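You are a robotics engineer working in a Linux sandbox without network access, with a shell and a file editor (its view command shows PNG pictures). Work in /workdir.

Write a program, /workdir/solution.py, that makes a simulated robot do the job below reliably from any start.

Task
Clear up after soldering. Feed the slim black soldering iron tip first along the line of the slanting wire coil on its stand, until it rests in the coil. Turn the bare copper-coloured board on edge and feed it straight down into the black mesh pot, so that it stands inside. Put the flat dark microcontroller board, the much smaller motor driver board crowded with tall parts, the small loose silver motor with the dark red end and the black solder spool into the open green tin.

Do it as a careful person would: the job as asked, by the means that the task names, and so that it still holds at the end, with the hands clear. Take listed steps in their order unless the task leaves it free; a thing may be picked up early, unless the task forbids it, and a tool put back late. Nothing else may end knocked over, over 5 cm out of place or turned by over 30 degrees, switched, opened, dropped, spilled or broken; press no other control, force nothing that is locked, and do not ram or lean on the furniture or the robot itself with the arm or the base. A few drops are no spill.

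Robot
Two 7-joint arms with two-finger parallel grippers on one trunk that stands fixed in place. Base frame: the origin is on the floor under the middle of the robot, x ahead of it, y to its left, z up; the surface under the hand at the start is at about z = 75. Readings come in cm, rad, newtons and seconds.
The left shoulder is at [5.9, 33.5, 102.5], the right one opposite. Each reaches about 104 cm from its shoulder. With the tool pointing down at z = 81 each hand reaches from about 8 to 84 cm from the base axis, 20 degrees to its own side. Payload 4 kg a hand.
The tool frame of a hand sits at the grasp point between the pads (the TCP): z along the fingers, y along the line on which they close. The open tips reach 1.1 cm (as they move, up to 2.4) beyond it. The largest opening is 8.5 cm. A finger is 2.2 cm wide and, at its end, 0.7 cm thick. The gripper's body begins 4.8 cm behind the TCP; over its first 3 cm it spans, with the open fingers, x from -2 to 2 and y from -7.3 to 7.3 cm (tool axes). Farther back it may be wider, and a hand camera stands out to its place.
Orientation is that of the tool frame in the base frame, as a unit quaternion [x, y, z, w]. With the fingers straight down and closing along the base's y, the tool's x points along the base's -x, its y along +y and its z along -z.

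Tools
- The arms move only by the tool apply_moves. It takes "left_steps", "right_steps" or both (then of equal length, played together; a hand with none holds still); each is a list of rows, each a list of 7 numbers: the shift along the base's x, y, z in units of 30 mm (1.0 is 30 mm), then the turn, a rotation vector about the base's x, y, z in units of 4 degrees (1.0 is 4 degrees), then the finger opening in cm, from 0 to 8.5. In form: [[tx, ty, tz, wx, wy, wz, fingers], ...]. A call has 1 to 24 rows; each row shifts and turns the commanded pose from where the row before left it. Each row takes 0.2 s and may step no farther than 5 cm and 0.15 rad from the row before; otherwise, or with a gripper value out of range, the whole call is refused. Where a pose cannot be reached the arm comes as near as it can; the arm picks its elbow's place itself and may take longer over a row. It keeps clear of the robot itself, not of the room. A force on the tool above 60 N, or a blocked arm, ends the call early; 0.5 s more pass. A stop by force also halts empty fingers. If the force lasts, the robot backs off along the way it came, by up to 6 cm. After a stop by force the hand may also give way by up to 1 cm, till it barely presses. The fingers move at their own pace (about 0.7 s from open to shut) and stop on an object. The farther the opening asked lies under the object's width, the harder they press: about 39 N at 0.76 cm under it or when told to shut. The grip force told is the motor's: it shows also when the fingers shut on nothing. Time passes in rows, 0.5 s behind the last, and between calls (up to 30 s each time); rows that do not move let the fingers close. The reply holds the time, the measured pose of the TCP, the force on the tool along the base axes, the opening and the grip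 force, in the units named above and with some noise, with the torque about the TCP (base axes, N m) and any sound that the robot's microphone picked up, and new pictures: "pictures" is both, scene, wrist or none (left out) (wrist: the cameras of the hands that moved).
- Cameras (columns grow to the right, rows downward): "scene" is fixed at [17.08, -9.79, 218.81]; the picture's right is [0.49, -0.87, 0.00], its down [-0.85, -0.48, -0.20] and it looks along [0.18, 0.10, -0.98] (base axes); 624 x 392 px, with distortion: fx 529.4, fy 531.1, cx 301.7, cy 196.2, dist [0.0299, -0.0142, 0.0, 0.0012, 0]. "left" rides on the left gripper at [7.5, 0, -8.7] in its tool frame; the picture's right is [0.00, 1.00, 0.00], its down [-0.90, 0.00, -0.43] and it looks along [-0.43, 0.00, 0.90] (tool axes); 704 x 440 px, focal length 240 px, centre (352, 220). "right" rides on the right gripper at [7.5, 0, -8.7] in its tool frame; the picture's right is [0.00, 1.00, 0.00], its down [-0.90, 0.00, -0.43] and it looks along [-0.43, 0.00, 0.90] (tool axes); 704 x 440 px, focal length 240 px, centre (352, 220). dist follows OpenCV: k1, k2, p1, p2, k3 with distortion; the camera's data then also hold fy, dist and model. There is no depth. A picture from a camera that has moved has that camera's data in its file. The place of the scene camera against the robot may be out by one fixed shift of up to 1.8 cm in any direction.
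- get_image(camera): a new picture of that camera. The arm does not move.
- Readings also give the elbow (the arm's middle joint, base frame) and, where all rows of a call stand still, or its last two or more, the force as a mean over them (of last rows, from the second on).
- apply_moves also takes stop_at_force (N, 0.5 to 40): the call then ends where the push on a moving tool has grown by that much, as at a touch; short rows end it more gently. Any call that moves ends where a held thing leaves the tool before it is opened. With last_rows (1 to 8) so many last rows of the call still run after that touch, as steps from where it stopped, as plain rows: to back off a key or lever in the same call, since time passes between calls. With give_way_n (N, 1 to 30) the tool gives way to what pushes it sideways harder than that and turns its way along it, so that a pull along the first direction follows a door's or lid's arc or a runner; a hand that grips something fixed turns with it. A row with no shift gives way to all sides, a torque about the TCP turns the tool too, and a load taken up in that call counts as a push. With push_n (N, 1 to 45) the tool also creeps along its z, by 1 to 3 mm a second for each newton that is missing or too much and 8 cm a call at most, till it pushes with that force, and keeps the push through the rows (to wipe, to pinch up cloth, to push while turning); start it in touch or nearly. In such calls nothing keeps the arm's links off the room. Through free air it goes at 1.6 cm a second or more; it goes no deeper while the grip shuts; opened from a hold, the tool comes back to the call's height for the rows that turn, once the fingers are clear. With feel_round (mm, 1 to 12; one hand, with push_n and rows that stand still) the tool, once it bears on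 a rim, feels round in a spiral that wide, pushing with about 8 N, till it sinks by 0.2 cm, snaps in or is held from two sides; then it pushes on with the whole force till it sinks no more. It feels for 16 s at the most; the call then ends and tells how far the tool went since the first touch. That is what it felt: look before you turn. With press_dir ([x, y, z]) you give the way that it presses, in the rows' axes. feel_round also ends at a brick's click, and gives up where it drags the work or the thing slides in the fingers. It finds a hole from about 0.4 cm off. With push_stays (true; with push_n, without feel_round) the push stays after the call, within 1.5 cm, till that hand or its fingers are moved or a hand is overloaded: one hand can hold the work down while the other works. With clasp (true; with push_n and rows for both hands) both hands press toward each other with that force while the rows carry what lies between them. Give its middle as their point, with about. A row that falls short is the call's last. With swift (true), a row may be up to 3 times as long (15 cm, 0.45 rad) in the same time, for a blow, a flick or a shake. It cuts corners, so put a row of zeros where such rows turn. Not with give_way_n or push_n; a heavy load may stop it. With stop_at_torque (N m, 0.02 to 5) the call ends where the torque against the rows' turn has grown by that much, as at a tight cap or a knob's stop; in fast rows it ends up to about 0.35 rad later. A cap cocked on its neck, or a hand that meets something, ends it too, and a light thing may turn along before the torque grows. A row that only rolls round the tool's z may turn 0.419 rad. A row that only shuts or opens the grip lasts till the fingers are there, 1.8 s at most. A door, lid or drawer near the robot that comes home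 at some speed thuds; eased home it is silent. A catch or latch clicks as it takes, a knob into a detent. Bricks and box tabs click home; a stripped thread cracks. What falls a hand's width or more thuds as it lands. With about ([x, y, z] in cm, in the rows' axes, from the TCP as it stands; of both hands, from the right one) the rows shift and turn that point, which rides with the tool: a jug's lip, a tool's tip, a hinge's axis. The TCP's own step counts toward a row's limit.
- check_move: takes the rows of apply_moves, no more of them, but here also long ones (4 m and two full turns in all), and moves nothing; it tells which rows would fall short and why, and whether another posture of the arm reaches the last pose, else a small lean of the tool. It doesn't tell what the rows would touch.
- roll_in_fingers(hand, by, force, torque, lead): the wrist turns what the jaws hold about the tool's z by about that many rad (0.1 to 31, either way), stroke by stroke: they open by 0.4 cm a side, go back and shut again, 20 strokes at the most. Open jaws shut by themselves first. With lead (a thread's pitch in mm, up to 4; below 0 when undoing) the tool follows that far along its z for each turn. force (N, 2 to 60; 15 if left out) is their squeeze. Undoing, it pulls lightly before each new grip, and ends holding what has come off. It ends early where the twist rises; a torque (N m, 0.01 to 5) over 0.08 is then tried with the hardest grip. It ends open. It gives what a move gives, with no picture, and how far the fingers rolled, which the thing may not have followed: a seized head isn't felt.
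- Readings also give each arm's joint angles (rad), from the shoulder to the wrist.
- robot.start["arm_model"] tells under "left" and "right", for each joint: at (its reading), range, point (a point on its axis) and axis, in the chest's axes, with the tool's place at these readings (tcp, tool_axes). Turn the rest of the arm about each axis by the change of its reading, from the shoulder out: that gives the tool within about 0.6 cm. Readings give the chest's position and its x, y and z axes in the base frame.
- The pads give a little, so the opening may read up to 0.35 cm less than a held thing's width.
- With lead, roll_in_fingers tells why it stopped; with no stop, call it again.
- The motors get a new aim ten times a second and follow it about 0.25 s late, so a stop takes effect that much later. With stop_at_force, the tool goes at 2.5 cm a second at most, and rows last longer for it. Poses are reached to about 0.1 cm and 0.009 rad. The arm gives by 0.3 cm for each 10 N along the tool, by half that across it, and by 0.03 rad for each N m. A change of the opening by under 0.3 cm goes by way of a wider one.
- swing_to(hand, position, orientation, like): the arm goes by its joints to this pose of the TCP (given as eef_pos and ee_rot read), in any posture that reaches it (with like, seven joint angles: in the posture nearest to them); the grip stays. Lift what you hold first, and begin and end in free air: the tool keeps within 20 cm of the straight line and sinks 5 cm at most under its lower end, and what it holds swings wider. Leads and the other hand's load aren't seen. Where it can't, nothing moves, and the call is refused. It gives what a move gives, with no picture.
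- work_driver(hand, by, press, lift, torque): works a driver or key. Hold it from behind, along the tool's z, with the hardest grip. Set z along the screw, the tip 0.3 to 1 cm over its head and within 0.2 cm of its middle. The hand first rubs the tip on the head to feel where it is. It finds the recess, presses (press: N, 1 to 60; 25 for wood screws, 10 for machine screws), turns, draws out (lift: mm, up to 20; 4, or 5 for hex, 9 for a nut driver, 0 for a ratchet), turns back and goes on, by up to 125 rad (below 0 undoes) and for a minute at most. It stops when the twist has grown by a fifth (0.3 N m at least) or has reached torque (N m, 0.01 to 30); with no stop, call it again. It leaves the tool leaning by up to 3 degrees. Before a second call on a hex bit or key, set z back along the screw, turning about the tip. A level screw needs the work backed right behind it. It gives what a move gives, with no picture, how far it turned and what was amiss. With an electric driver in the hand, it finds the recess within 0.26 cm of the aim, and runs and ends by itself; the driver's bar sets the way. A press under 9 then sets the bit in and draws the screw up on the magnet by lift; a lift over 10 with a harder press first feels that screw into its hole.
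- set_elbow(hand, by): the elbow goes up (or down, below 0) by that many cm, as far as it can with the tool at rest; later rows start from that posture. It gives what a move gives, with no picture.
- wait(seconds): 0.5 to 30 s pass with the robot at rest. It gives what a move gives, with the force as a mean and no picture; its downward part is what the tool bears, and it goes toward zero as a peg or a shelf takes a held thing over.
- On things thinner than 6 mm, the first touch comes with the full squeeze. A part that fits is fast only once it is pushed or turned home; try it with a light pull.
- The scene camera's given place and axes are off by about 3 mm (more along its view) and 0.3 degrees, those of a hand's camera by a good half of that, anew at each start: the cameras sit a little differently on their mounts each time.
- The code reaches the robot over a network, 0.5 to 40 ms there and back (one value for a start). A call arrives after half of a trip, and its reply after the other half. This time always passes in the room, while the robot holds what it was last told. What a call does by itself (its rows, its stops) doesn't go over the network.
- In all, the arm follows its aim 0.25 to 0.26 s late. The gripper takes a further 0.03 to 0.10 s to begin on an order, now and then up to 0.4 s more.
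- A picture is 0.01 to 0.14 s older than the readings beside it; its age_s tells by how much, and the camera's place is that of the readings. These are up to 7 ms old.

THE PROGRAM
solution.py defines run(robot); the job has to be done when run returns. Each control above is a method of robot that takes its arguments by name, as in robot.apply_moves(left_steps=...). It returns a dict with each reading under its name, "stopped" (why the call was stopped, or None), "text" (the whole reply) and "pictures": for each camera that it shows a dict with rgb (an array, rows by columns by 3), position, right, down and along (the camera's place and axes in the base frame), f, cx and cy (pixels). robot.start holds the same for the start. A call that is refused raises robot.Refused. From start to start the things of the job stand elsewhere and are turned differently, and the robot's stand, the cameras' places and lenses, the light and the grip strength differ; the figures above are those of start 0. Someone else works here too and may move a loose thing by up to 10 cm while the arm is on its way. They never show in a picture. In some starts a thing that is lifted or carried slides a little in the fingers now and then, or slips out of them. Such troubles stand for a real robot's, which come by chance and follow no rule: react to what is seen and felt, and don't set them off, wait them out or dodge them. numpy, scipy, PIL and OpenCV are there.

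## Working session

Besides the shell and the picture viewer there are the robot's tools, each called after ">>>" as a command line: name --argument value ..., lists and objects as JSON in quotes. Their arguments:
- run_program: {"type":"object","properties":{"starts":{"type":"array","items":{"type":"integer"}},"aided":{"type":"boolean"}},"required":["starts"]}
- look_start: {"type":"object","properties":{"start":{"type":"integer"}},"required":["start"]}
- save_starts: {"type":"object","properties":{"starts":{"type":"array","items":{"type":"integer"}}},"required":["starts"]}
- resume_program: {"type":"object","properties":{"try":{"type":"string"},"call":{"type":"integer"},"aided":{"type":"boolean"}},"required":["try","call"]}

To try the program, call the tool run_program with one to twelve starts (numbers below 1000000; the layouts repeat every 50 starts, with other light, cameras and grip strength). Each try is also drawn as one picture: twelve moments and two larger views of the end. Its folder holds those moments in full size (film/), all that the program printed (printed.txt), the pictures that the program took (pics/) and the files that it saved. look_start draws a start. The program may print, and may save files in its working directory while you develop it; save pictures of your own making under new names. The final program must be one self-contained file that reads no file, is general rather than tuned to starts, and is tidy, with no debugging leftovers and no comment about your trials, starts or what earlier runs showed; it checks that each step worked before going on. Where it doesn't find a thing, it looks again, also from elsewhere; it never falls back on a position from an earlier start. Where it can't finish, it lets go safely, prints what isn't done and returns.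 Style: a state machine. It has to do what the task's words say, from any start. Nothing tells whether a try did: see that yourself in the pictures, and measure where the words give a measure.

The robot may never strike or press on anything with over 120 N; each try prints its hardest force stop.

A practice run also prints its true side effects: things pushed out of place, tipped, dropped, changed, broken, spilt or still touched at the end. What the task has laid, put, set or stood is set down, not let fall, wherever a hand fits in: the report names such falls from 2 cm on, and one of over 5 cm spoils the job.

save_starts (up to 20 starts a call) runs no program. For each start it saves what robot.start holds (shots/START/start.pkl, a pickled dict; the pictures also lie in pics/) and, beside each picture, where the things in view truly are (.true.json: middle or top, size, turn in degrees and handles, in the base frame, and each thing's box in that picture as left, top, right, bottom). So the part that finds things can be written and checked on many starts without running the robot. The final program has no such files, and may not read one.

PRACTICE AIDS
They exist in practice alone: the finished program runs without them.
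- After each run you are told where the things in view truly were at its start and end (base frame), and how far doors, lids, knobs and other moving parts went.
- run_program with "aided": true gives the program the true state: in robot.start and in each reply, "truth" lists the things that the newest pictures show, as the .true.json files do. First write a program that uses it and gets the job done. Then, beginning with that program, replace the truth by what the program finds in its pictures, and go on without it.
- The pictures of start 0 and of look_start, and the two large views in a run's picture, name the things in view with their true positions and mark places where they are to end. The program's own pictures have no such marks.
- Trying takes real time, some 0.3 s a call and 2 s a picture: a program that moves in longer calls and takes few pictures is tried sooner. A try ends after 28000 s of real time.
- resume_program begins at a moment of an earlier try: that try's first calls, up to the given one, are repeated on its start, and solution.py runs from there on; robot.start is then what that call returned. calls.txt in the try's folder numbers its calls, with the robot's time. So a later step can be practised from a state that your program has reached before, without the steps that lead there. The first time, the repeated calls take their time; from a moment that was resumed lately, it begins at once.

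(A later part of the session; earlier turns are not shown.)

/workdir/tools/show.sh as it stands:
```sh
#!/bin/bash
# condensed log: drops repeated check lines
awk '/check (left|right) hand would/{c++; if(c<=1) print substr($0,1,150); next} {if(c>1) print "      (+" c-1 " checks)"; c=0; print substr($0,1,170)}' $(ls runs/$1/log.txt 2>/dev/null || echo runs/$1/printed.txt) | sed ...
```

>>> run_program --starts '[200,202,207,208,211,214,222,229,230,237]' --aided true

```text
start 200: the program ran to its end; ended at 511 s after 324 calls; force stops 0; side effects: none; picture: runs/045_start200/film.png
truly, at the start (base frame, cm): cordless soldering iron middle [38.8, -8.8, 75.6], turned -90.0 degrees; iron stand coil top [57.0, -6.0, 76.2], turned -90.0 degrees; copper perfboard middle [50.0, -6.9, 75.1], turned -171.0 degrees; pen pot top [56.5, -43.3, 75.4], turned 31.0 degrees; microcontroller board middle [40.2, -16.8, 75.7], turned 108.0 degrees; battery tin top [50.0, 22.0, 75.4], turned -90.0 degrees; motor driver board middle [65.6, 15.9, 76.4], turned 176.0 degrees; small brushed motor middle [38.8, 19.0, 76.2], turned 21.0 degrees; solder spool middle [37.3, 36.8, 76.7], turned 97.0 degrees; battery tin middle [50.0, 22.0, 77.5], turned -90.0 degrees; anticlockwise propeller middle [63.9, 58.5, 98.0], turned -90.0 degrees; earphone splitter middle [66.6, 32.4, 75.3], turned 165.0 degrees; front left motor middle [63.9, 58.5, 94.8], turned to 0.0 degrees (shut 0.0, open 360.0); clockwise propeller middle [84.1, 33.4, 98.0], turned -90.0 degrees; iron stand middle [57.0, -8.0, 78.2], turned -90.0 degrees; transmitter power switch middle [74.6, 13.9, 81.0], slid to 0.0 (shut 0.0, open 0.8)
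truly, at the end (base frame, cm): cordless soldering iron middle [57.1, -8.9, 81.1], turned 17.0 degrees; iron stand coil top [57.1, -5.1, 76.2], turned -90.0 degrees; copper perfboard middle [56.5, -45.0, 78.6], turned -180.0 degrees; pen pot top [56.5, -43.3, 75.4], turned 31.0 degrees; microcontroller board middle [49.7, 17.6, 76.1], turned 0.0 degrees; battery tin top [50.0, 22.0, 75.4], turned -90.0 degrees; motor driver board middle [54.3, 22.8, 76.8], turned -90.0 degrees; small brushed motor middle [46.7, 23.3, 76.5], turned -180.0 degrees; solder spool middle [50.1, 27.3, 77.1], turned 10.0 degrees; pen pot middle [56.5, -43.3, 79.9], turned 31.0 degrees; battery tin middle [50.0, 22.0, 77.5], turned -90.0 degrees; earphone splitter middle [66.6, 32.4, 75.3], turned 165.0 degrees; iron power switch middle [56.3, -11.0, 83.2], slid to 0.0 (shut 0.0, open 0.6); bench brush middle [70.0, -46.0, 76.4], turned -80.0 degrees
truly, parts that move: front left motor turns from 0 (shut) to 360 (open) degrees: 0 at the start, 0 to 0 on the way, 0 at the end; transmitter power switch slides from 0 (shut) to 8 (open) mm: 0 at the start, 0 to 0 on the way, 0 at the end; pitch stick turns from 0 (shut) to 24 (open) degrees: 0 at the start, 0 to 0 on the way, 0 at the end; front right motor turns from 0 (shut) to 360 (open) degrees: -0 at the start, -0 to -0 on the way, -0 at the end; roll gimbal turns from 0 (shut) to 24 (open) degrees: -0 at the start, -0 to -0 on the way, -0 at the end; right channel knob turns from 0 (shut) to 270 (open) degrees: 0 at the start, 0 to 0 on the way, 0 at the end; sprung minus contact slides from 0 (shut) to 5 (open) mm: -0 at the start, -0 to -0 on the way, -0 at the end; kitchen scale tare button slides from 0 (shut) to 2 (open) mm: -0 at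 the start, -0 to -0 on the way, -0 at the end
setbacks {} done 6 cpu 96

start 202: the program ran to its end; ended at 479 s after 328 calls; force stops 0; side effects: none; picture: runs/045_start202/film.png
truly, at the start (base frame, cm): cordless soldering iron middle [38.8, -8.8, 75.6], turned -90.0 degrees; iron stand coil top [57.0, -6.0, 76.2], turned -90.0 degrees; copper perfboard middle [52.7, -24.1, 75.1], turned -108.0 degrees; pen pot top [39.1, -47.6, 75.4], turned 168.0 degrees; microcontroller board middle [46.4, -0.7, 75.7], turned -123.0 degrees; battery tin top [46.8, 22.3, 75.4], turned 130.0 degrees; motor driver board middle [56.8, 3.8, 76.4], turned 168.0 degrees; small brushed motor middle [40.3, 49.3, 76.2], turned -19.0 degrees; solder spool middle [53.5, 52.3, 76.7], turned -167.0 degrees; iron stand middle [57.0, -8.0, 78.2], turned -90.0 degrees; battery tin middle [46.8, 22.3, 77.5], turned 130.0 degrees; anticlockwise propeller middle [63.9, 58.5, 98.0], turned -90.0 degrees; front left motor middle [63.9, 58.5, 94.8], turned to 0.0 degrees (shut 0.0, open 360.0); data cable middle [67.6, -16.2, 75.3]; clockwise propeller middle [84.1, 33.4, 98.0], turned -90.0 degrees; usb plug middle [72.3, -11.2, 75.4], turned 17.0 degrees
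truly, at the end (base frame, cm): cordless soldering iron middle [56.9, -8.8, 81.1], turned 16.0 degrees; iron stand coil top [56.9, -5.1, 76.2], turned -90.0 degrees; copper perfboard middle [39.3, -49.3, 78.6], turned -177.0 degrees; pen pot top [39.1, -47.6, 75.4], turned 168.0 degrees; microcontroller board middle [49.5, 19.4, 76.1], turned -142.0 degrees; battery tin top [46.8, 22.3, 75.4], turned 130.0 degrees; motor driver board middle [43.3, 20.3, 76.8], turned -51.0 degrees; small brushed motor middle [48.4, 26.3, 76.5], turned -50.0 degrees; solder spool middle [43.5, 26.3, 77.1], turned -115.0 degrees; pen pot middle [39.1, -47.6, 79.9], turned 168.0 degrees; anticlockwise propeller middle [63.9, 58.5, 98.0], turned -90.0 degrees; battery tin middle [46.8, 22.3, 77.5], turned 130.0 degrees; iron power switch middle [56.1, -10.9, 83.3], slid to 0.0 (shut 0.0, open 0.6); bench brush middle [70.0, -46.0, 76.4], turned -80.0 degrees
truly, parts that move: front left motor turns from 0 (shut) to 360 (open) degrees: 0 at the start, 0 to 0 on the way, 0 at the end; pitch stick turns from 0 (shut) to 24 (open) degrees: 0 at the start, 0 to 0 on the way, 0 at the end; transmitter power switch slides from 0 (shut) to 8 (open) mm: 0 at the start, 0 to 0 on the way, 0 at the end; front right motor turns from 0 (shut) to 360 (open) degrees: -0 at the start, -0 to -0 on the way, -0 at the end; yaw trim slider slides from -8 (shut) to 8 (open) mm: -0 at the start, -0 to -0 on the way, -0 at the end; roll gimbal turns from 0 (shut) to 24 (open) degrees: -0 at the start, -0 to -0 on the way, -0 at the end; right channel knob turns from 0 (shut) to 270 (open) degrees: 0 at the start, 0 to 0 on the way, 0 at the end; sprung minus contact slides from 0 (shut) to 5 (open) mm: -0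 at the start, -0 to -0 on the way, -0 at the end
setbacks {} done 6 cpu 95

start 207: the program ran to its end; ended at 445 s after 301 calls; force stops 0; side effects: none; picture: runs/045_start207/film.png
truly, at the start (base frame, cm): cordless soldering iron middle [48.8, -8.8, 75.6], turned -90.0 degrees; iron stand coil top [67.0, -6.0, 76.2], turned -90.0 degrees; copper perfboard middle [55.2, -18.1, 75.1], turned -83.0 degrees; pen pot top [55.7, -51.5, 75.4], turned 97.0 degrees; microcontroller board middle [74.1, 12.6, 75.7], turned 167.0 degrees; battery tin top [55.5, 19.6, 75.4], turned 161.0 degrees; motor driver board middle [64.9, -2.2, 76.4], turned -177.0 degrees; small brushed motor middle [65.6, 45.1, 76.2], turned 68.0 degrees; solder spool middle [57.9, 39.2, 76.7], turned 63.0 degrees; battery tin middle [55.5, 19.6, 77.5], turned 161.0 degrees; earphone splitter middle [76.6, 32.4, 75.3], turned 165.0 degrees; transmitter power switch middle [84.6, 13.9, 81.0], slid to 0.0 (shut 0.0, open 0.8); iron stand middle [67.0, -8.0, 78.2], turned -90.0 degrees; round data plug middle [84.2, 8.2, 77.1], turned -14.0 degrees
truly, at the end (base frame, cm): cordless soldering iron middle [67.0, -9.0, 81.1], turned 17.0 degrees; iron stand coil top [67.0, -5.3, 76.2], turned -89.0 degrees; copper perfboard middle [55.7, -53.3, 78.6], turned -180.0 degrees; pen pot top [55.7, -51.5, 75.4], turned 97.0 degrees; microcontroller board middle [58.6, 19.4, 76.1], turned -154.0 degrees; battery tin top [55.5, 19.6, 75.4], turned 161.0 degrees; motor driver board middle [53.2, 16.1, 76.8], turned 161.0 degrees; small brushed motor middle [54.8, 24.6, 76.5], turned -20.0 degrees; solder spool middle [50.7, 21.4, 77.1], turned 41.0 degrees; pen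 pot middle [55.7, -51.5, 79.9], turned 97.0 degrees; anticlockwise propeller middle [73.9, 58.5, 98.0], turned -90.0 degrees; battery tin middle [55.5, 19.6, 77.5], turned 161.0 degrees
truly, parts that move: transmitter power switch slides from 0 (shut) to 8 (open) mm: 0 at the start, 0 to 0 on the way, 0 at the end; front left motor turns from 0 (shut) to 360 (open) degrees: 0 at the start, 0 to 0 on the way, 0 at the end; front right motor turns from 0 (shut) to 360 (open) degrees: -0 at the start, -0 to -0 on the way, -0 at the end; roll trim slider slides from -8 (shut) to 8 (open) mm: -0 at the start, -0 to -0 on the way, -0 at the end; pitch stick turns from 0 (shut) to 24 (open) degrees: 0 at the start, 0 to 0 on the way, 0 at the end; sprung minus contact slides from 0 (shut) to 5 (open) mm: -0 at the start, -0 to -0 on the way, -0 at the end; kitchen scale tare button slides from 0 (shut) to 2 (open) mm: -0 at the start, -0 to -0 on the way, -0 at the end; iron power switch slides from 0 (shut) to 6 (open) mm: 0 at the start, 0 to 0 on the way, 0 at the end
setbacks {} done 6 cpu 92

start 208: the program ran to its end; ended at 465 s after 306 calls; force stops 0; side effects: none; picture: runs/045_start208/film.png
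truly, at the start (base frame, cm): cordless soldering iron middle [43.8, -8.8, 75.6], turned -90.0 degrees; iron stand coil top [62.0, -6.0, 76.2], turned -90.0 degrees; copper perfboard middle [44.7, -33.4, 75.1], turned 11.0 degrees; pen pot top [52.9, -41.6, 75.4], turned -97.0 degrees; microcontroller board middle [49.3, 1.7, 75.7], turned -108.0 degrees; battery tin top [55.0, 22.0, 75.4], turned -90.0 degrees; motor driver board middle [69.7, 15.0, 76.4], turned 6.0 degrees; small brushed motor middle [45.4, 13.7, 76.2], turned -160.0 degrees; solder spool middle [54.3, 35.3, 76.7], turned -85.0 degrees; battery tin middle [55.0, 22.0, 77.5], turned -90.0 degrees; iron stand middle [62.0, -8.0, 78.2], turned -90.0 degrees; anticlockwise propeller middle [68.9, 58.5, 98.0], turned -90.0 degrees; pen pot middle [52.9, -41.6, 79.9], turned -97.0 degrees; front left motor middle [68.9, 58.5, 94.8], turned to 0.0 degrees (shut 0.0, open 360.0); clockwise propeller middle [89.1, 33.4, 98.0], turned -90.0 degrees; front right motor middle [89.1, 33.4, 94.8], turned to -0.0 degrees (shut 0.0, open 360.0)
truly, at the end (base frame, cm): cordless soldering iron middle [61.9, -8.7, 81.1], turned 17.0 degrees; iron stand coil top [61.9, -5.0, 76.2], turned -90.0 degrees; copper perfboard middle [52.9, -43.4, 78.6], turned 1.0 degrees; pen pot top [52.9, -41.6, 75.4], turned -97.0 degrees; microcontroller board middle [55.3, 18.1, 76.1], turned 180.0 degrees; battery tin top [55.0, 22.0, 75.4], turned -90.0 degrees; motor driver board middle [50.6, 23.0, 76.8], turned -92.0 degrees; small brushed motor middle [58.4, 23.9, 76.5], turned -180.0 degrees; solder spool middle [54.9, 27.6, 77.1], turned 98.0 degrees; pen pot middle [52.9, -41.6, 79.9], turned -97.0 degrees; anticlockwise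 propeller middle [68.9, 58.5, 98.0], turned -90.0 degrees; front left motor middle [68.9, 58.5, 94.8], turned to 0.0 degrees (shut 0.0, open 360.0); battery tin middle [55.0, 22.0, 77.5], turned -90.0 degrees; iron power switch middle [61.1, -10.8, 83.3], slid to 0.0 (shut 0.0, open 0.6)
truly, parts that move: front left motor turns from 0 (shut) to 360 (open) degrees: 0 at the start, 0 to 0 on the way, 0 at the end; front right motor turns from 0 (shut) to 360 (open) degrees: -0 at the start, -0 to -0 on the way, -0 at the end; pitch stick turns from 0 (shut) to 24 (open) degrees: 0 at the start, 0 to 0 on the way, 0 at the end; transmitter power switch slides from 0 (shut) to 8 (open) mm: 0 at the start, 0 to 0 on the way, 0 at the end; roll trim slider slides from -8 (shut) to 8 (open) mm: -0 at the start, -0 to -0 on the way, -0 at the end; roll gimbal turns from 0 (shut) to 24 (open) degrees: -0 at the start, -0 to -0 on the way, -0 at the end; kitchen scale tare button slides from 0 (shut) to 2 (open) mm: -0 at the start, -0 to -0 on the way, -0 at the end; sprung minus contact slides from 0 (shut) to 5 (open) mm: -0 at the start, -0 to -0 on the way, -0 at the end
setbacks {} done 6 cpu 92

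start 211: the program ran to its end; ended at 796 s after 651 calls; force stops 0; side effects: driver board was dropped, not set down; motor driver board was let fall 6 cm into its place; picture: runs/045_start211/film.png
truly, at the start (base frame, cm): cordless soldering iron middle [48.8, -8.8, 75.6], turned -90.0 degrees; iron stand coil top [67.0, -6.0, 76.2], turned -90.0 degrees; copper perfboard middle [66.4, -30.5, 75.1], turned -63.0 degrees; pen pot top [70.1, -41.7, 75.4], turned 159.0 degrees; microcontroller board middle [50.2, 3.4, 75.7], turned 62.0 degrees; battery tin top [55.0, 28.4, 75.4], turned 103.0 degrees; motor driver board middle [62.5, -16.1, 76.4], turned -61.0 degrees; small brushed motor middle [57.6, 44.0, 76.2], turned 155.0 degrees; solder spool middle [76.9, 24.5, 76.7], turned 70.0 degrees; battery tin middle [55.0, 28.4, 77.5], turned 103.0 degrees; iron stand middle [67.0, -8.0, 78.2], turned -90.0 degrees; anticlockwise propeller middle [73.9, 58.5, 98.0], turned -90.0 degrees
truly, at the end (base frame, cm): cordless soldering iron middle [67.2, -8.9, 81.1], turned 17.0 degrees; iron stand coil top [67.2, -5.2, 76.2], turned -90.0 degrees; copper perfboard middle [70.4, -43.3, 78.7], turned -180.0 degrees; pen pot top [70.1, -41.7, 75.4], turned 159.0 degrees; microcontroller board middle [55.4, 24.8, 76.1], turned 14.0 degrees; battery tin top [55.0, 28.4, 75.4], turned 103.0 degrees; motor driver board middle [54.6, 26.5, 77.1], turned -158.0 degrees; small brushed motor middle [57.6, 44.0, 76.2], turned 155.0 degrees; solder spool middle [76.9, 24.5, 76.7], turned 70.0 degrees; battery tin middle [55.0, 28.4, 77.5], turned 103.0 degrees; clockwise propeller middle [94.1, 33.4, 98.0], turned -90.0 degrees; anticlockwise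 propeller middle [73.9, 58.5, 98.0], turned -90.0 degrees; front right motor middle [94.1, 33.4, 94.8], turned to -0.0 degrees (shut 0.0, open 360.0); front left motor middle [73.9, 58.5, 94.8], turned to 0.0 degrees (shut 0.0, open 360.0); earphone splitter middle [76.6, 32.4, 75.3], turned 165.0 degrees; transmitter power switch middle [84.6, 13.9, 81.0], slid to 0.0 (shut 0.0, open 0.8)
truly, parts that move: front right motor turns from 0 (shut) to 360 (open) degrees: -0 at the start, -0 to -0 on the way, -0 at the end; front left motor turns from 0 (shut) to 360 (open) degrees: 0 at the start, 0 to 0 on the way, 0 at the end; transmitter power switch slides from 0 (shut) to 8 (open) mm: 0 at the start, 0 to 0 on the way, 0 at the end; roll trim slider slides from -8 (shut) to 8 (open) mm: -0 at the start, -0 to -0 on the way, -0 at the end; pitch stick turns from 0 (shut) to 24 (open) degrees: 0 at the start, 0 to 0 on the way, 0 at the end; sprung minus contact slides from 0 (shut) to 5 (open) mm: -0 at the start, -0 to -0 on the way, -0 at the end; kitchen scale tare button slides from 0 (shut) to 2 (open) mm: -0 at the start, -0 to -0 on the way, -0 at the end; roll gimbal turns from 0 (shut) to 24 (open) degrees: -0 at the start, -0 to -0 on the way, -0 at the end
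n look
    picture = self.robot.get_image(camera=self.side)['pictures'][self.side]
              ~~~~~~~~~~~~~~~~~~~~^^^^^^^^^^^^^^^^^^
  File "solution.py", line 2292, in get_image
    s.n+=1; rep=s.note(s.r.get_image(camera=camera)); pic=dict(rep['pictures'][camera]); pic['png']=cv2.imencode('.png',pic.pop('rgb'))[1]
                ~~~~~~^^^^^^^^^^^^^^^^^^^^^^^^^^^^^^
  File "solution.py", line 2263, in note
    if s.n>LIMIT+(RESUME[0] if RESUME else 0): raise RuntimeError('call limit')
                                               ^^^^^^^^^^^^^^^^^^^^^^^^^^^^^^^^
RuntimeError: call limit

setbacks {'driver': 5} done 3 cpu 135

start 214: the program ran to its end; ended at 556 s after 373 calls; force stops 0; side effects: none; picture: runs/045_start214/film.png
truly, at the start (base frame, cm): cordless soldering iron middle [48.8, -8.8, 75.6], turned -90.0 degrees; iron stand coil top [67.0, -6.0, 76.2], turned -90.0 degrees; copper perfboard middle [63.3, -16.7, 75.1], turned -32.0 degrees; pen pot top [56.4, -28.0, 75.4], turned -171.0 degrees; microcontroller board middle [50.2, 3.8, 75.7], turned -100.0 degrees; battery tin top [57.4, 21.8, 75.4], turned -124.0 degrees; motor driver board middle [61.2, 2.6, 76.4], turned -139.0 degrees; small brushed motor middle [58.9, 51.7, 76.2], turned -107.0 degrees; solder spool middle [51.4, 46.5, 76.7], turned -42.0 degrees; pen pot middle [56.4, -28.0, 79.9], turned -171.0 degrees; battery tin middle [57.4, 21.8, 77.5], turned -124.0 degrees; iron stand middle [67.0, -8.0, 78.2], turned -90.0 degrees; data cable middle [77.6, -16.2, 75.3]; usb plug middle [82.3, -11.2, 75.4], turned 17.0 degrees; earphone splitter middle [76.6, 32.4, 75.3], turned 165.0 degrees; anticlockwise propeller middle [73.9, 58.5, 98.0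], turned -90.0 degrees
truly, at the end (base frame, cm): cordless soldering iron middle [67.0, -9.0, 81.1], turned 16.0 degrees; iron stand coil top [67.0, -5.3, 76.2], turned -90.0 degrees; copper perfboard middle [56.4, -29.8, 78.6], turned 178.0 degrees; pen pot top [56.4, -28.0, 75.4], turned -171.0 degrees; microcontroller board middle [54.8, 18.4, 76.1], turned -34.0 degrees; battery tin top [57.4, 21.8, 75.4], turned -124.0 degrees; motor driver board middle [61.3, 20.0, 76.8], turned -126.0 degrees; small brushed motor middle [56.4, 25.1, 76.5], turned 8.0 degrees; solder spool middle [60.5, 26.2, 77.1], turned 11.0 degrees; pen pot middle [56.4, -28.0, 79.9], turned -171.0 degrees; anticlockwise propeller middle [73.9, 58.5, 98.0], turned -90.0 degrees; front left motor middle [73.9, 58.5, 94.8], turned to 0.0 degrees (shut 0.0, open 360.0); battery tin middle [57.4, 21.8, 77.5], turned -124.0 degrees
truly, parts that move: front left motor turns from 0 (shut) to 360 (open) degrees: 0 at the start, 0 to 0 on the way, 0 at the end; transmitter power switch slides from 0 (shut) to 8 (open) mm: 0 at the start, 0 to 0 on the way, 0 at the end; yaw trim slider slides from -8 (shut) to 8 (open) mm: -0 at the start, -0 to -0 on the way, -0 at the end; roll trim slider slides from -8 (shut) to 8 (open) mm: -0 at the start, -0 to -0 on the way, -0 at the end; pitch stick turns from 0 (shut) to 24 (open) degrees: 0 at the start, 0 to 0 on the way, 0 at the end; sprung minus contact slides from 0 (shut) to 5 (open) mm: -0 at the start, -0 to -0 on the way, -0 at the end; kitchen scale tare button slides from 0 (shut) to 2 (open) mm: -0 at the start, -0 to -0 on the way, -0 at the end; iron power switch slides from 0 (shut) to 6 (open) mm: 0 at the start, 0 to 0 on the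 way, 0 at the end
setbacks {} done 6 cpu 100

start 222: the program ran to its end; ended at 513 s after 330 calls; force stops 0; side effects: none; picture: runs/045_start222/film.png
truly, at the start (base frame, cm): cordless soldering iron middle [38.8, -8.8, 75.6], turned -90.0 degrees; iron stand coil top [57.0, -6.0, 76.2], turned -90.0 degrees; copper perfboard middle [39.2, -27.1, 75.1], turned -109.0 degrees; pen pot top [57.5, -45.1, 75.4], turned 79.0 degrees; microcontroller board middle [38.0, 4.7, 75.7], turned -27.0 degrees; battery tin top [50.5, 11.0, 75.4], turned -90.0 degrees; motor driver board middle [65.4, 17.0, 76.4], turned 106.0 degrees; small brushed motor middle [51.2, 46.4, 76.2], turned -60.0 degrees; solder spool middle [49.5, 53.3, 76.7], turned 81.0 degrees; iron stand middle [57.0, -8.0, 78.2], turned -90.0 degrees; anticlockwise propeller middle [63.9, 58.5, 98.0], turned -90.0 degrees; front left motor middle [63.9, 58.5, 94.8], turned to 0.0 degrees (shut 0.0, open 360.0); battery tin middle [50.5, 11.0, 77.5], turned -90.0 degrees; clockwise propeller middle [84.1, 33.4, 98.0], turned -90.0 degrees; front right motor middle [84.1, 33.4, 94.8], turned to -0.0 degrees (shut 0.0, open 360.0); data cable middle [67.6, -16.2, 75.3]
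truly, at the end (base frame, cm): cordless soldering iron middle [56.9, -8.9, 81.1], turned 16.0 degrees; iron stand coil top [56.9, -5.2, 76.2], turned -89.0 degrees; copper perfboard middle [57.8, -46.9, 78.7], turned 180.0 degrees; pen pot top [57.5, -45.1, 75.4], turned 79.0 degrees; microcontroller board middle [48.9, 7.6, 76.1], turned 136.0 degrees; battery tin top [50.5, 11.0, 75.4], turned -90.0 degrees; motor driver board middle [54.5, 11.9, 76.8], turned 92.0 degrees; small brushed motor middle [46.4, 13.8, 76.5], turned -91.0 degrees; solder spool middle [50.6, 16.8, 77.1], turned -116.0 degrees; pen pot middle [57.5, -45.1, 79.9], turned 79.0 degrees; iron power switch middle [56.2, -10.9, 83.3], slid to 0.0 (shut 0.0, open 0.6); bench brush middle [70.0, -46.0, 76.4], turned -80.0 degrees; battery tin middle [50.5, 11.0, 77.5], turned -90.0 degrees
truly, parts that move: front left motor turns from 0 (shut) to 360 (open) degrees: 0 at the start, 0 to 0 on the way, 0 at the end; front right motor turns from 0 (shut) to 360 (open) degrees: -0 at the start, -0 to -0 on the way, -0 at the end; pitch stick turns from 0 (shut) to 24 (open) degrees: 0 at the start, 0 to 0 on the way, 0 at the end; transmitter power switch slides from 0 (shut) to 8 (open) mm: 0 at the start, 0 to 0 on the way, 0 at the end; roll gimbal turns from 0 (shut) to 24 (open) degrees: -0 at the start, -0 to -0 on the way, -0 at the end; sprung minus contact slides from 0 (shut) to 5 (open) mm: -0 at the start, -0 to -0 on the way, -0 at the end; kitchen scale tare button slides from 0 (shut) to 2 (open) mm: -0 at the start, -0 to -0 on the way, -0 at the end; roll trim slider slides from -8 (shut) to 8 (open) mm: -0 at the start, -0 to -0 on the way, -0 at the end
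setbacks {} done 6 cpu 114

start 229: the program ran to its end; ended at 487 s after 327 calls; force stops 0; side effects: none; picture: runs/045_start229/film.png
truly, at the start (base frame, cm): cordless soldering iron middle [48.8, -8.8, 75.6], turned -90.0 degrees; iron stand coil top [67.0, -6.0, 76.2], turned -90.0 degrees; copper perfboard middle [56.8, -19.8, 75.1], turned 127.0 degrees; pen pot top [70.1, -54.7, 75.4], turned -175.0 degrees; microcontroller board middle [55.1, 10.9, 75.7], turned -176.0 degrees; battery tin top [54.6, 27.5, 75.4], turned 49.0 degrees; motor driver board middle [64.9, -1.2, 76.4], turned -91.0 degrees; small brushed motor middle [52.6, 53.2, 76.2], turned -125.0 degrees; solder spool middle [73.5, 23.9, 76.7], turned 160.0 degrees; battery tin middle [54.6, 27.5, 77.5], turned 49.0 degrees; iron stand middle [67.0, -8.0, 78.2], turned -90.0 degrees; anticlockwise propeller middle [73.9, 58.5, 98.0], turned -90.0 degrees; front left motor middle [73.9, 58.5, 94.8], turned to 0.0 degrees (shut 0.0, open 360.0)
truly, at the end (base frame, cm): cordless soldering iron middle [67.1, -8.9, 81.1], turned 19.0 degrees; iron stand coil top [67.0, -5.2, 76.2], turned -88.0 degrees; copper perfboard middle [70.0, -56.4, 78.6], turned -179.0 degrees; pen pot top [70.0, -54.7, 75.4], turned -176.0 degrees; microcontroller board middle [52.6, 24.3, 76.1], turned -41.0 degrees; battery tin top [54.6, 27.5, 75.4], turned 49.0 degrees; motor driver board middle [53.3, 30.3, 76.8], turned -58.0 degrees; small brushed motor middle [59.0, 26.7, 76.5], turned -131.0 degrees; solder spool middle [58.1, 31.4, 77.1], turned -159.0 degrees; battery tin middle [54.6, 27.5, 77.5], turned 49.0 degrees; anticlockwise propeller middle [73.9, 58.5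, 98.0], turned -90.0 degrees; front left motor middle [73.9, 58.5, 94.8], turned to 0.0 degrees (shut 0.0, open 360.0); pen pot middle [70.0, -54.7, 79.9], turned -176.0 degrees
truly, parts that move: front left motor turns from 0 (shut) to 360 (open) degrees: 0 at the start, 0 to 0 on the way, 0 at the end; front right motor turns from 0 (shut) to 360 (open) degrees: -0 at the start, -0 to -0 on the way, -0 at the end; transmitter power switch slides from 0 (shut) to 8 (open) mm: 0 at the start, 0 to 0 on the way, 0 at the end; roll trim slider slides from -8 (shut) to 8 (open) mm: -0 at the start, -0 to -0 on the way, -0 at the end; pitch stick turns from 0 (shut) to 24 (open) degrees: 0 at the start, 0 to 0 on the way, 0 at the end; kitchen scale tare button slides from 0 (shut) to 2 (open) mm: -0 at the start, -0 to -0 on the way, -0 at the end; sprung minus contact slides from 0 (shut) to 5 (open) mm: -0 at the start, -0 to -0 on the way, -0 at the end; iron power switch slides from 0 (shut) to 6 (open) mm: 0 at the start, 0 to 0 on the way, 0 at the end
setbacks {} done 6 cpu 94

start 230: the program ran to its end; ended at 493 s after 322 calls; force stops 0; side effects: none; picture: runs/045_start230/film.png
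truly, at the start (base frame, cm): cordless soldering iron middle [43.8, -3.8, 75.6], turned -90.0 degrees; iron stand coil top [62.0, -1.0, 76.2], turned -90.0 degrees; copper perfboard middle [51.1, 1.6, 75.1], turned 170.0 degrees; pen pot top [51.8, -14.7, 75.4], turned 155.0 degrees; microcontroller board middle [48.0, 10.0, 75.7], turned -90.0 degrees; battery tin top [46.4, 21.6, 75.4], turned -6.0 degrees; motor driver board middle [65.6, 6.0, 76.4], turned -89.0 degrees; small brushed motor middle [46.1, 34.9, 76.2], turned 136.0 degrees; solder spool middle [55.7, 57.3, 76.7], turned -132.0 degrees; battery tin middle [46.4, 21.6, 77.5], turned -6.0 degrees; pen pot middle [51.8, -14.7, 79.9], turned 155.0 degrees; earphone splitter middle [71.6, 37.4, 75.3], turned 165.0 degrees; iron stand middle [62.0, -3.0, 78.2], turned -90.0 degrees; transmitter power switch middle [79.6, 18.9, 81.0], slid to 0.0 (shut 0.0, open 0.8); anticlockwise propeller middle [68.9, 63.5, 98.0], turned -90.0 degrees; front left motor middle [68.9, 63.5, 94.8], turned to 0.0 degrees (shut 0.0, open 360.0)
truly, at the end (base frame, cm): cordless soldering iron middle [61.9, -4.0, 81.1], turned 19.0 degrees; iron stand coil top [61.9, -0.3, 76.2], turned -90.0 degrees; copper perfboard middle [52.0, -16.4, 78.7], turned -180.0 degrees; pen pot top [51.8, -14.7, 75.4], turned 155.0 degrees; microcontroller board middle [50.0, 22.1, 76.1], turned 38.0 degrees; battery tin top [46.4, 21.6, 75.4], turned -6.0 degrees; motor driver board middle [45.3, 18.0, 76.8], turned 153.0 degrees; small brushed motor middle [44.0, 25.7, 76.5], turned -6.0 degrees; solder spool middle [41.2, 22.1, 77.1], turned 98.0 degrees; battery tin middle [46.4, 21.6, 77.5], turned -6.0 degrees; anticlockwise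 propeller middle [68.9, 63.5, 98.0], turned -90.0 degrees; front left motor middle [68.9, 63.5, 94.8], turned to 0.0 degrees (shut 0.0, open 360.0); pen pot middle [51.8, -14.7, 79.9], turned 155.0 degrees; earphone splitter middle [71.6, 37.4, 75.3], turned 165.0 degrees
truly, parts that move: transmitter power switch slides from 0 (shut) to 8 (open) mm: 0 at the start, 0 to 0 on the way, 0 at the end; front left motor turns from 0 (shut) to 360 (open) degrees: 0 at the start, 0 to 0 on the way, 0 at the end; front right motor turns from 0 (shut) to 360 (open) degrees: -0 at the start, -0 to -0 on the way, -0 at the end; roll trim slider slides from -8 (shut) to 8 (open) mm: -0 at the start, -0 to -0 on the way, -0 at the end; yaw trim slider slides from -8 (shut) to 8 (open) mm: -0 at the start, -0 to -0 on the way, -0 at the end; pitch stick turns from 0 (shut) to 24 (open) degrees: 0 at the start, 0 to 0 on the way, 0 at the end; kitchen scale tare button slides from 0 (shut) to 2 (open) mm: -0 at the start, -0 to -0 on the way, -0 at the end; sprung minus contact slides from 0 (shut) to 5 (open) mm: -0 at the start, -0 to -0 on the way, -0 at the end
setbacks {} done 6 cpu 93

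start 237: the program ran to its end; ended at 541 s after 359 calls; force stops 0; side effects: none; picture: runs/045_start237/film.png
truly, at the start (base frame, cm): cordless soldering iron middle [48.8, -13.8, 75.6], turned -90.0 degrees; iron stand coil top [67.0, -11.0, 76.2], turned -90.0 degrees; copper perfboard middle [50.2, -31.1, 75.1], turned -24.0 degrees; pen pot top [64.3, -23.3, 75.4], turned -121.0 degrees; microcontroller board middle [54.4, -7.3, 75.7], turned 137.0 degrees; battery tin top [56.1, 15.2, 75.4], turned -68.0 degrees; motor driver board middle [69.3, 8.6, 76.4], turned 120.0 degrees; small brushed motor middle [64.6, 48.6, 76.2], turned -83.0 degrees; solder spool middle [47.4, 42.7, 76.7], turned 158.0 degrees; battery tin middle [56.1, 15.2, 77.5], turned -68.0 degrees; pen pot middle [64.3, -23.3, 79.9], turned -121.0 degrees; anticlockwise propeller middle [73.9, 53.5, 98.0], turned -90.0 degrees; iron stand middle [67.0, -13.0, 78.2], turned -90.0 degrees
truly, at the end (base frame, cm): cordless soldering iron middle [67.1, -13.9, 81.1], turned 16.0 degrees; iron stand coil top [67.2, -10.2, 76.2], turned -91.0 degrees; copper perfboard middle [64.3, -23.3, 77.5], turned 13.0 degrees; pen pot top [64.3, -23.3, 75.4], turned -121.0 degrees; microcontroller board middle [57.8, 11.3, 76.1], turned 22.0 degrees; battery tin top [56.1, 15.2, 75.4], turned -68.0 degrees; motor driver board middle [52.0, 14.2, 76.8], turned 112.0 degrees; small brushed motor middle [58.9, 18.0, 76.5], turned -150.0 degrees; solder spool middle [54.0, 20.4, 77.1], turned 86.0 degrees; anticlockwise propeller middle [73.9, 53.5, 98.0], turned -90.0 degrees; pen pot middle [64.3, -23.3, 79.9], turned -121.0 degrees; battery tin middle [56.1, 15.2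, 77.5], turned -68.0 degrees; iron power switch middle [66.3, -15.9, 83.3], slid to 0.0 (shut 0.0, open 0.6)
truly, parts that move: front right motor turns from 0 (shut) to 360 (open) degrees: -0 at the start, -0 to -0 on the way, -0 at the end; front left motor turns from 0 (shut) to 360 (open) degrees: 0 at the start, 0 to 0 on the way, 0 at the end; transmitter power switch slides from 0 (shut) to 8 (open) mm: 0 at the start, 0 to 0 on the way, 0 at the end; roll trim slider slides from -8 (shut) to 8 (open) mm: -0 at the start, -0 to -0 on the way, -0 at the end; pitch stick turns from 0 (shut) to 24 (open) degrees: 0 at the start, 0 to 0 on the way, 0 at the end; sprung minus contact slides from 0 (shut) to 5 (open) mm: -0 at the start, -0 to -0 on the way, -0 at the end; iron power switch slides from 0 (shut) to 6 (open) mm: 0 at the start, 0 to 0 on the way, 0 at the end; roll gimbal turns from 0 (shut) to 24 (open) degrees: -0 at the start, -0 to -0 on the way, -0 at the end
setbacks {'board': 9, 'controller': 1} done 5 cpu 103
```

```bash
cd /workdir && cp prog.py dev/prog_045.py && tools/show.sh 045_start237 | cut -c1-150 | awk '/take_board/{f=1} f' | head -42
```

```text
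[167] take_board board/board t=238.3 cpu=65
   [172] spot r2.5 v1 board#1 0.99 seen 0.97 [ 52.08 -27.96  75.  ] 0 err [-0.02 -0.06] 0.2
   [175] spot r2.5 v1 board#1 0.99 seen 0.97 [ 52.08 -27.97  75.  ] 0 err [-0.02 -0.07] 0.2
   [178] 255.5 left STOP p[52.06, -28.45, 77.2] F[0.1, -0.5, 1.4] w5.74
   [180] fingers left 3.70 w4.95 g24.4 F[-2.6, 0.9, 5.6] p[ 51.88 -28.45  77.36] z[ 0.   -0.34 -0.94] az-90
   [181] HELD board off [0.01 0.03 0.07] -0.2 w 4.95 z 78.7
[181] hand_over board/board t=259.5 cpu=65
   [192] fingers right 0.00 w0.18 g17.9 F[0.4, 0.7, 0.6] p[ 54.01 -23.51  84.46] z[ 0.    0.77 -0.64] az-0
   [193] HELD board off [-0.02 -0.   -0.05] -0.0 w 0.18 z 81.5
   [193] fingers left 6.45 w6.5 g0.1 F[-0.5, -0.1, -0.4] p[ 54.   -18.98  83.62] z[ 0.   -0.87 -0.5 ] az-90
[194] feed_board board/board t=277.8 cpu=67
   [199] HELD board off [-0.11  0.09 10.03] -1.4 w 0.0 z 89.7
   SOUND 0.0], [0.0, 0.0, 1.0]] heard: thud
   [200] HELD board off [ 0.04  0.03 12.22] -52.4 w 0.0 z 89.7
   [200] 291.3 right stopped in row 3 (right hand): the held thing left the tool; p[64.19, -23.18, 94.21] F[0.1, 0.3, -0.4] w0.0
board: the board left the fingers
[200] recover board/board t=291.3 cpu=68
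[201] find_lost board/board t=293.2 cpu=68
   [210] spot r2.5 v3 pot#2 0.62 seen 0.99 [ 64.33 -23.34  75.  ] -0 err [ 0.03 -0.04] -0.1
   [210] lean 56.59076349911799
[210] check_board board/board t=302.1 cpu=69
   [219] spot r2.5 v3 pot#2 0.63 seen 0.99 [ 64.33 -23.37  75.  ] 1 err [ 0.03 -0.07] -0.3
   [219] lean 56.59076349911799
The board has slid down in the pot, out of the reach of the fingers.
[219] take_part controller/controller t=313.1 cpu=69
   [224] spot r2.5 v1 controller#5 0.76 seen 0.97 [54.38 -7.36 75.  ] 137 err [-0.02 -0.06] -0.4
   [227] spot r2.5 v1 controller#5 0.66 seen 0.96 [54.36 -7.34 75.  ] 137 err [-0.04 -0.04] -0.3
   [231] fingers left 4.30 w5.49 g24.9 F[-0.1, -0.8, 1.7] p[54.22 -7.58 77.22] z[-0.  0. -1.] az47
   [232] HELD controller off [-0.01 -0.01 -0.06] 0.9 w 5.49 z 78.9
[232] place_part controller/controller t=332.1 cpu=71
   [234] HELD controller off [0.17 0.92 3.92] -0.2 w 0.0 z 78.9
   [234] 339.2 left stopped in row 24 (left hand): the held thing left the tool; p[59.48, -0.73, 81.14] F[0.0, -0.5, 0.2] w0.0
controller: the controller left the fingers
[235] recover controller/controller t=340.4 cpu=72
[236] find_lost controller/controller t=342.1 cpu=72
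   [249] spot r3 v2 controller#5 0.65 seen 0.99 [58.85 -1.55 75.  ] 37 err [ 0.05 -0.05] 0.2
[249] take_part controller/controller t=356.1 cpu=74
   [252] spot r2.5 v1 controller#5 0.65 seen 0.97 [58.79 -1.53 75.  ] 36 err [-0.01 -0.03] -0.7
   [255] spot r2.5 v1 controller#5 0.52 seen 0.96 [58.85 -1.46 75.  ] 36 err [0.05 0.04] -1.0
   [261] fingers left 4.30 w5.57 g24.4 F[-0.1, -0.2, 2.9] p[58.7  -1.21 77.19] z[ 0.  0. -1.] az-54
   [262] HELD controller off [ 0.06  0.04 -0.04] 0.8 w 5.57 z 79.0
[262] place_part controller/controller t=374.4 cpu=76
```

```bash
cd /workdir && tools/show.sh 045_start211 | cut -c1-150 | awk '/\/driver/{f=1} f' | grep -v " Q " | head -60
```

```text
[248] take_part driver/driver t=380.5 cpu=84
   [253] spot r2.5 v1 driver#6 0.70 seen 0.97 [ 62.35 -16.09  75.  ] -60 err [-0.15  0.01] 1.1
   [256] spot r2.5 v1 driver#6 0.78 seen 0.97 [ 62.35 -16.1   75.  ] -61 err [-0.15  0.  ] -0.4
   [265] fingers right 3.00 w4.27 g29.7 F[-0.6, -0.1, -1.0] p[ 61.52 -16.47  77.66] z[ 0.49  0.27 -0.83] az28
   [266] HELD driver off [0.14 0.04 0.06] 0.0 w 4.27 z 79.0
[266] place_part driver/driver t=407.1 cpu=87
   [268] HELD driver off [-8.29  0.24  2.4 ] 83.7 w 0.0 z 82.4
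   [268] 418.8 right stopped in row 24 (right hand): the held thing left the tool p[59.06, 27.86, 85.02] F[-1.1, -0.3, -0.8] w0.0
driver: the driver left the fingers
[269] recover driver/driver t=419.9 cpu=93
[270] find_lost driver/driver t=421.7 cpu=93
   [285] spot r3 v2 driver#11 0.17 seen 0.99 [46.58 34.25 75.  ] 3 err [-8.02  7.75] -0.2
   [321] SWING clock: 475.8
left_eef_pos: [46.97, 4.79, 113.9]
left_ee_rot: [1.0, -0.001, 0.001, 0.002]
left_contac [0.539, 0.463, -0.115, 0.963, 0.051, 1.716, -0.634]
   [362] spot r3 v2 driver#6 0.41 seen 0.99 [ 90.87 -37.68  75.  ] 10 err [ 36.27 -64.18] 168.2
   [370] spot r3 v2 driver#6 0.25 seen 0.98 [85.86 67.7  75.  ] 154 err [31.26 41.2 ] -47.7
   [376] spot r3 v2 driver#6 0.41 seen 0.98 [92.69 48.09 75.  ] 28 err [38.09 21.59] -174.3
driver: no clear way for the left hand
[376] recover driver/driver t=534.2 cpu=107
   [453] spot r3 v2 driver#6 0.25 seen 0.98 [85.87 67.64 75.  ] 157 err [31.27 41.14] -44.6
   [461] spot r3 v2 driver#6 0.40 seen 0.99 [ 91.23 -37.55  75.  ] 7 err [ 36.63 -64.05] 165.4
driver: no clear way for the left hand
[463] recover driver/driver t=622.6 cpu=116
   [537] spot r3 v2 driver#6 0.40 seen 0.99 [ 90.94 -37.67  75.  ] 12 err [ 36.34 -64.17] 170.2
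   [545] spot r3 v2 driver#6 0.27 seen 0.98 [85.87 67.65 75.  ] 157 err [31.27 41.15] -45.3
driver: no clear way for the left hand
[545] recover driver/driver t=697.7 cpu=126
   [620] spot r3 v2 driver#6 0.42 seen 0.98 [ 90.57 -37.82  75.  ] 8 err [ 35.97 -64.32] 166.4
driver: no clear way for the left hand
[622] recover driver/driver t=773.9 cpu=134
Traceback (most recent call last):
  File "solution.py", line 2336, in run
    else: job.run()
          ~~~~~~~^^
  File "solution.py", line 1558, in run
    state = state()
  File "solution.py", line 1982, in choose
    self.seek_everywhere(name)
    ~~~~~~~~~~~~~~~~~~~~^^^^^^
  File "solution.py", line 1672, in seek_everywhere
    evidence = Evidence(sum(self.scan_bench().values(), []), WORK_AREA, 6)
                            ~~~~~~~~~~~~~~~^^
  File "solution.py", line 1645, in scan_bench
    views[hand] = self.scan(hand, [(x, y * hand.sign, z, pitch) for x, z, pitch, ys in SURVEY_ROWS for y in ys])
                  ~~~~~~~~~^^^^^^^^^^^^^^^^^^^^^^^^^^^^^^^^^^^^^^^^^^^^^^^^^^^^^^^^^^^^^^^^^^^^^^^^^^^^^^^^^^^^^
  File "solution.py", line 1638, in scan
    views.append(hand.look())
                 ~~~~~~~~~^^
  File "solution.py", line 1133, in look
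    picture = self.robot.get_image(camera=self.side)['pictures'][self.side]
              ~~~~~~~~~~~~~~~~~~~~^^^^^^^^^^^^^^^^^^
  File "solution.py", line 2292, in get_image
    s.n+=1; rep=s.note(s.r.get_image(camera=camera)); pic=dict(rep['pictures'][camera]); pic['png']=cv2.imencode('.png',pic.pop('rgb'))[1]
                ~~~~~~^^^^^^^^^^^^^^^^^^^^^^^^^^^^^^
  File "solution.py", line 2263, in note
    if s.n>LIMIT+(RESUME[0] if RESUME else 0): raise RuntimeError('call limit')
                                               ^^^^^^^^^^^^^^^^^^^^^^^^^^^^^^^^
RuntimeError: call limit
```

```bash
cd /workdir; wc -l src/*.py; ls runs | tail -5; cat build.sh
```

```text
   122 src/a_head.py
   196 src/b2_shapes.py
   210 src/b_models.py
   410 src/c_vision.py
   197 src/d_arm.py
   386 src/e_world.py
   717 src/f_job.py
   104 src/z_dev.py
  2342 total
045_start214
045_start222
045_start229
045_start230
045_start237
#!/bin/bash
cd /workdir/src
cat a_head.py b_models.py b2_shapes.py c_vision.py d_arm.py e_world.py f_job.py > ../prog.py
if [ "$1" = final ]; then cp ../prog.py ../solution.py; else cat ../prog.py z_dev.py > ../solution.py; fi
cd .. && python3 -c "import solution"
```

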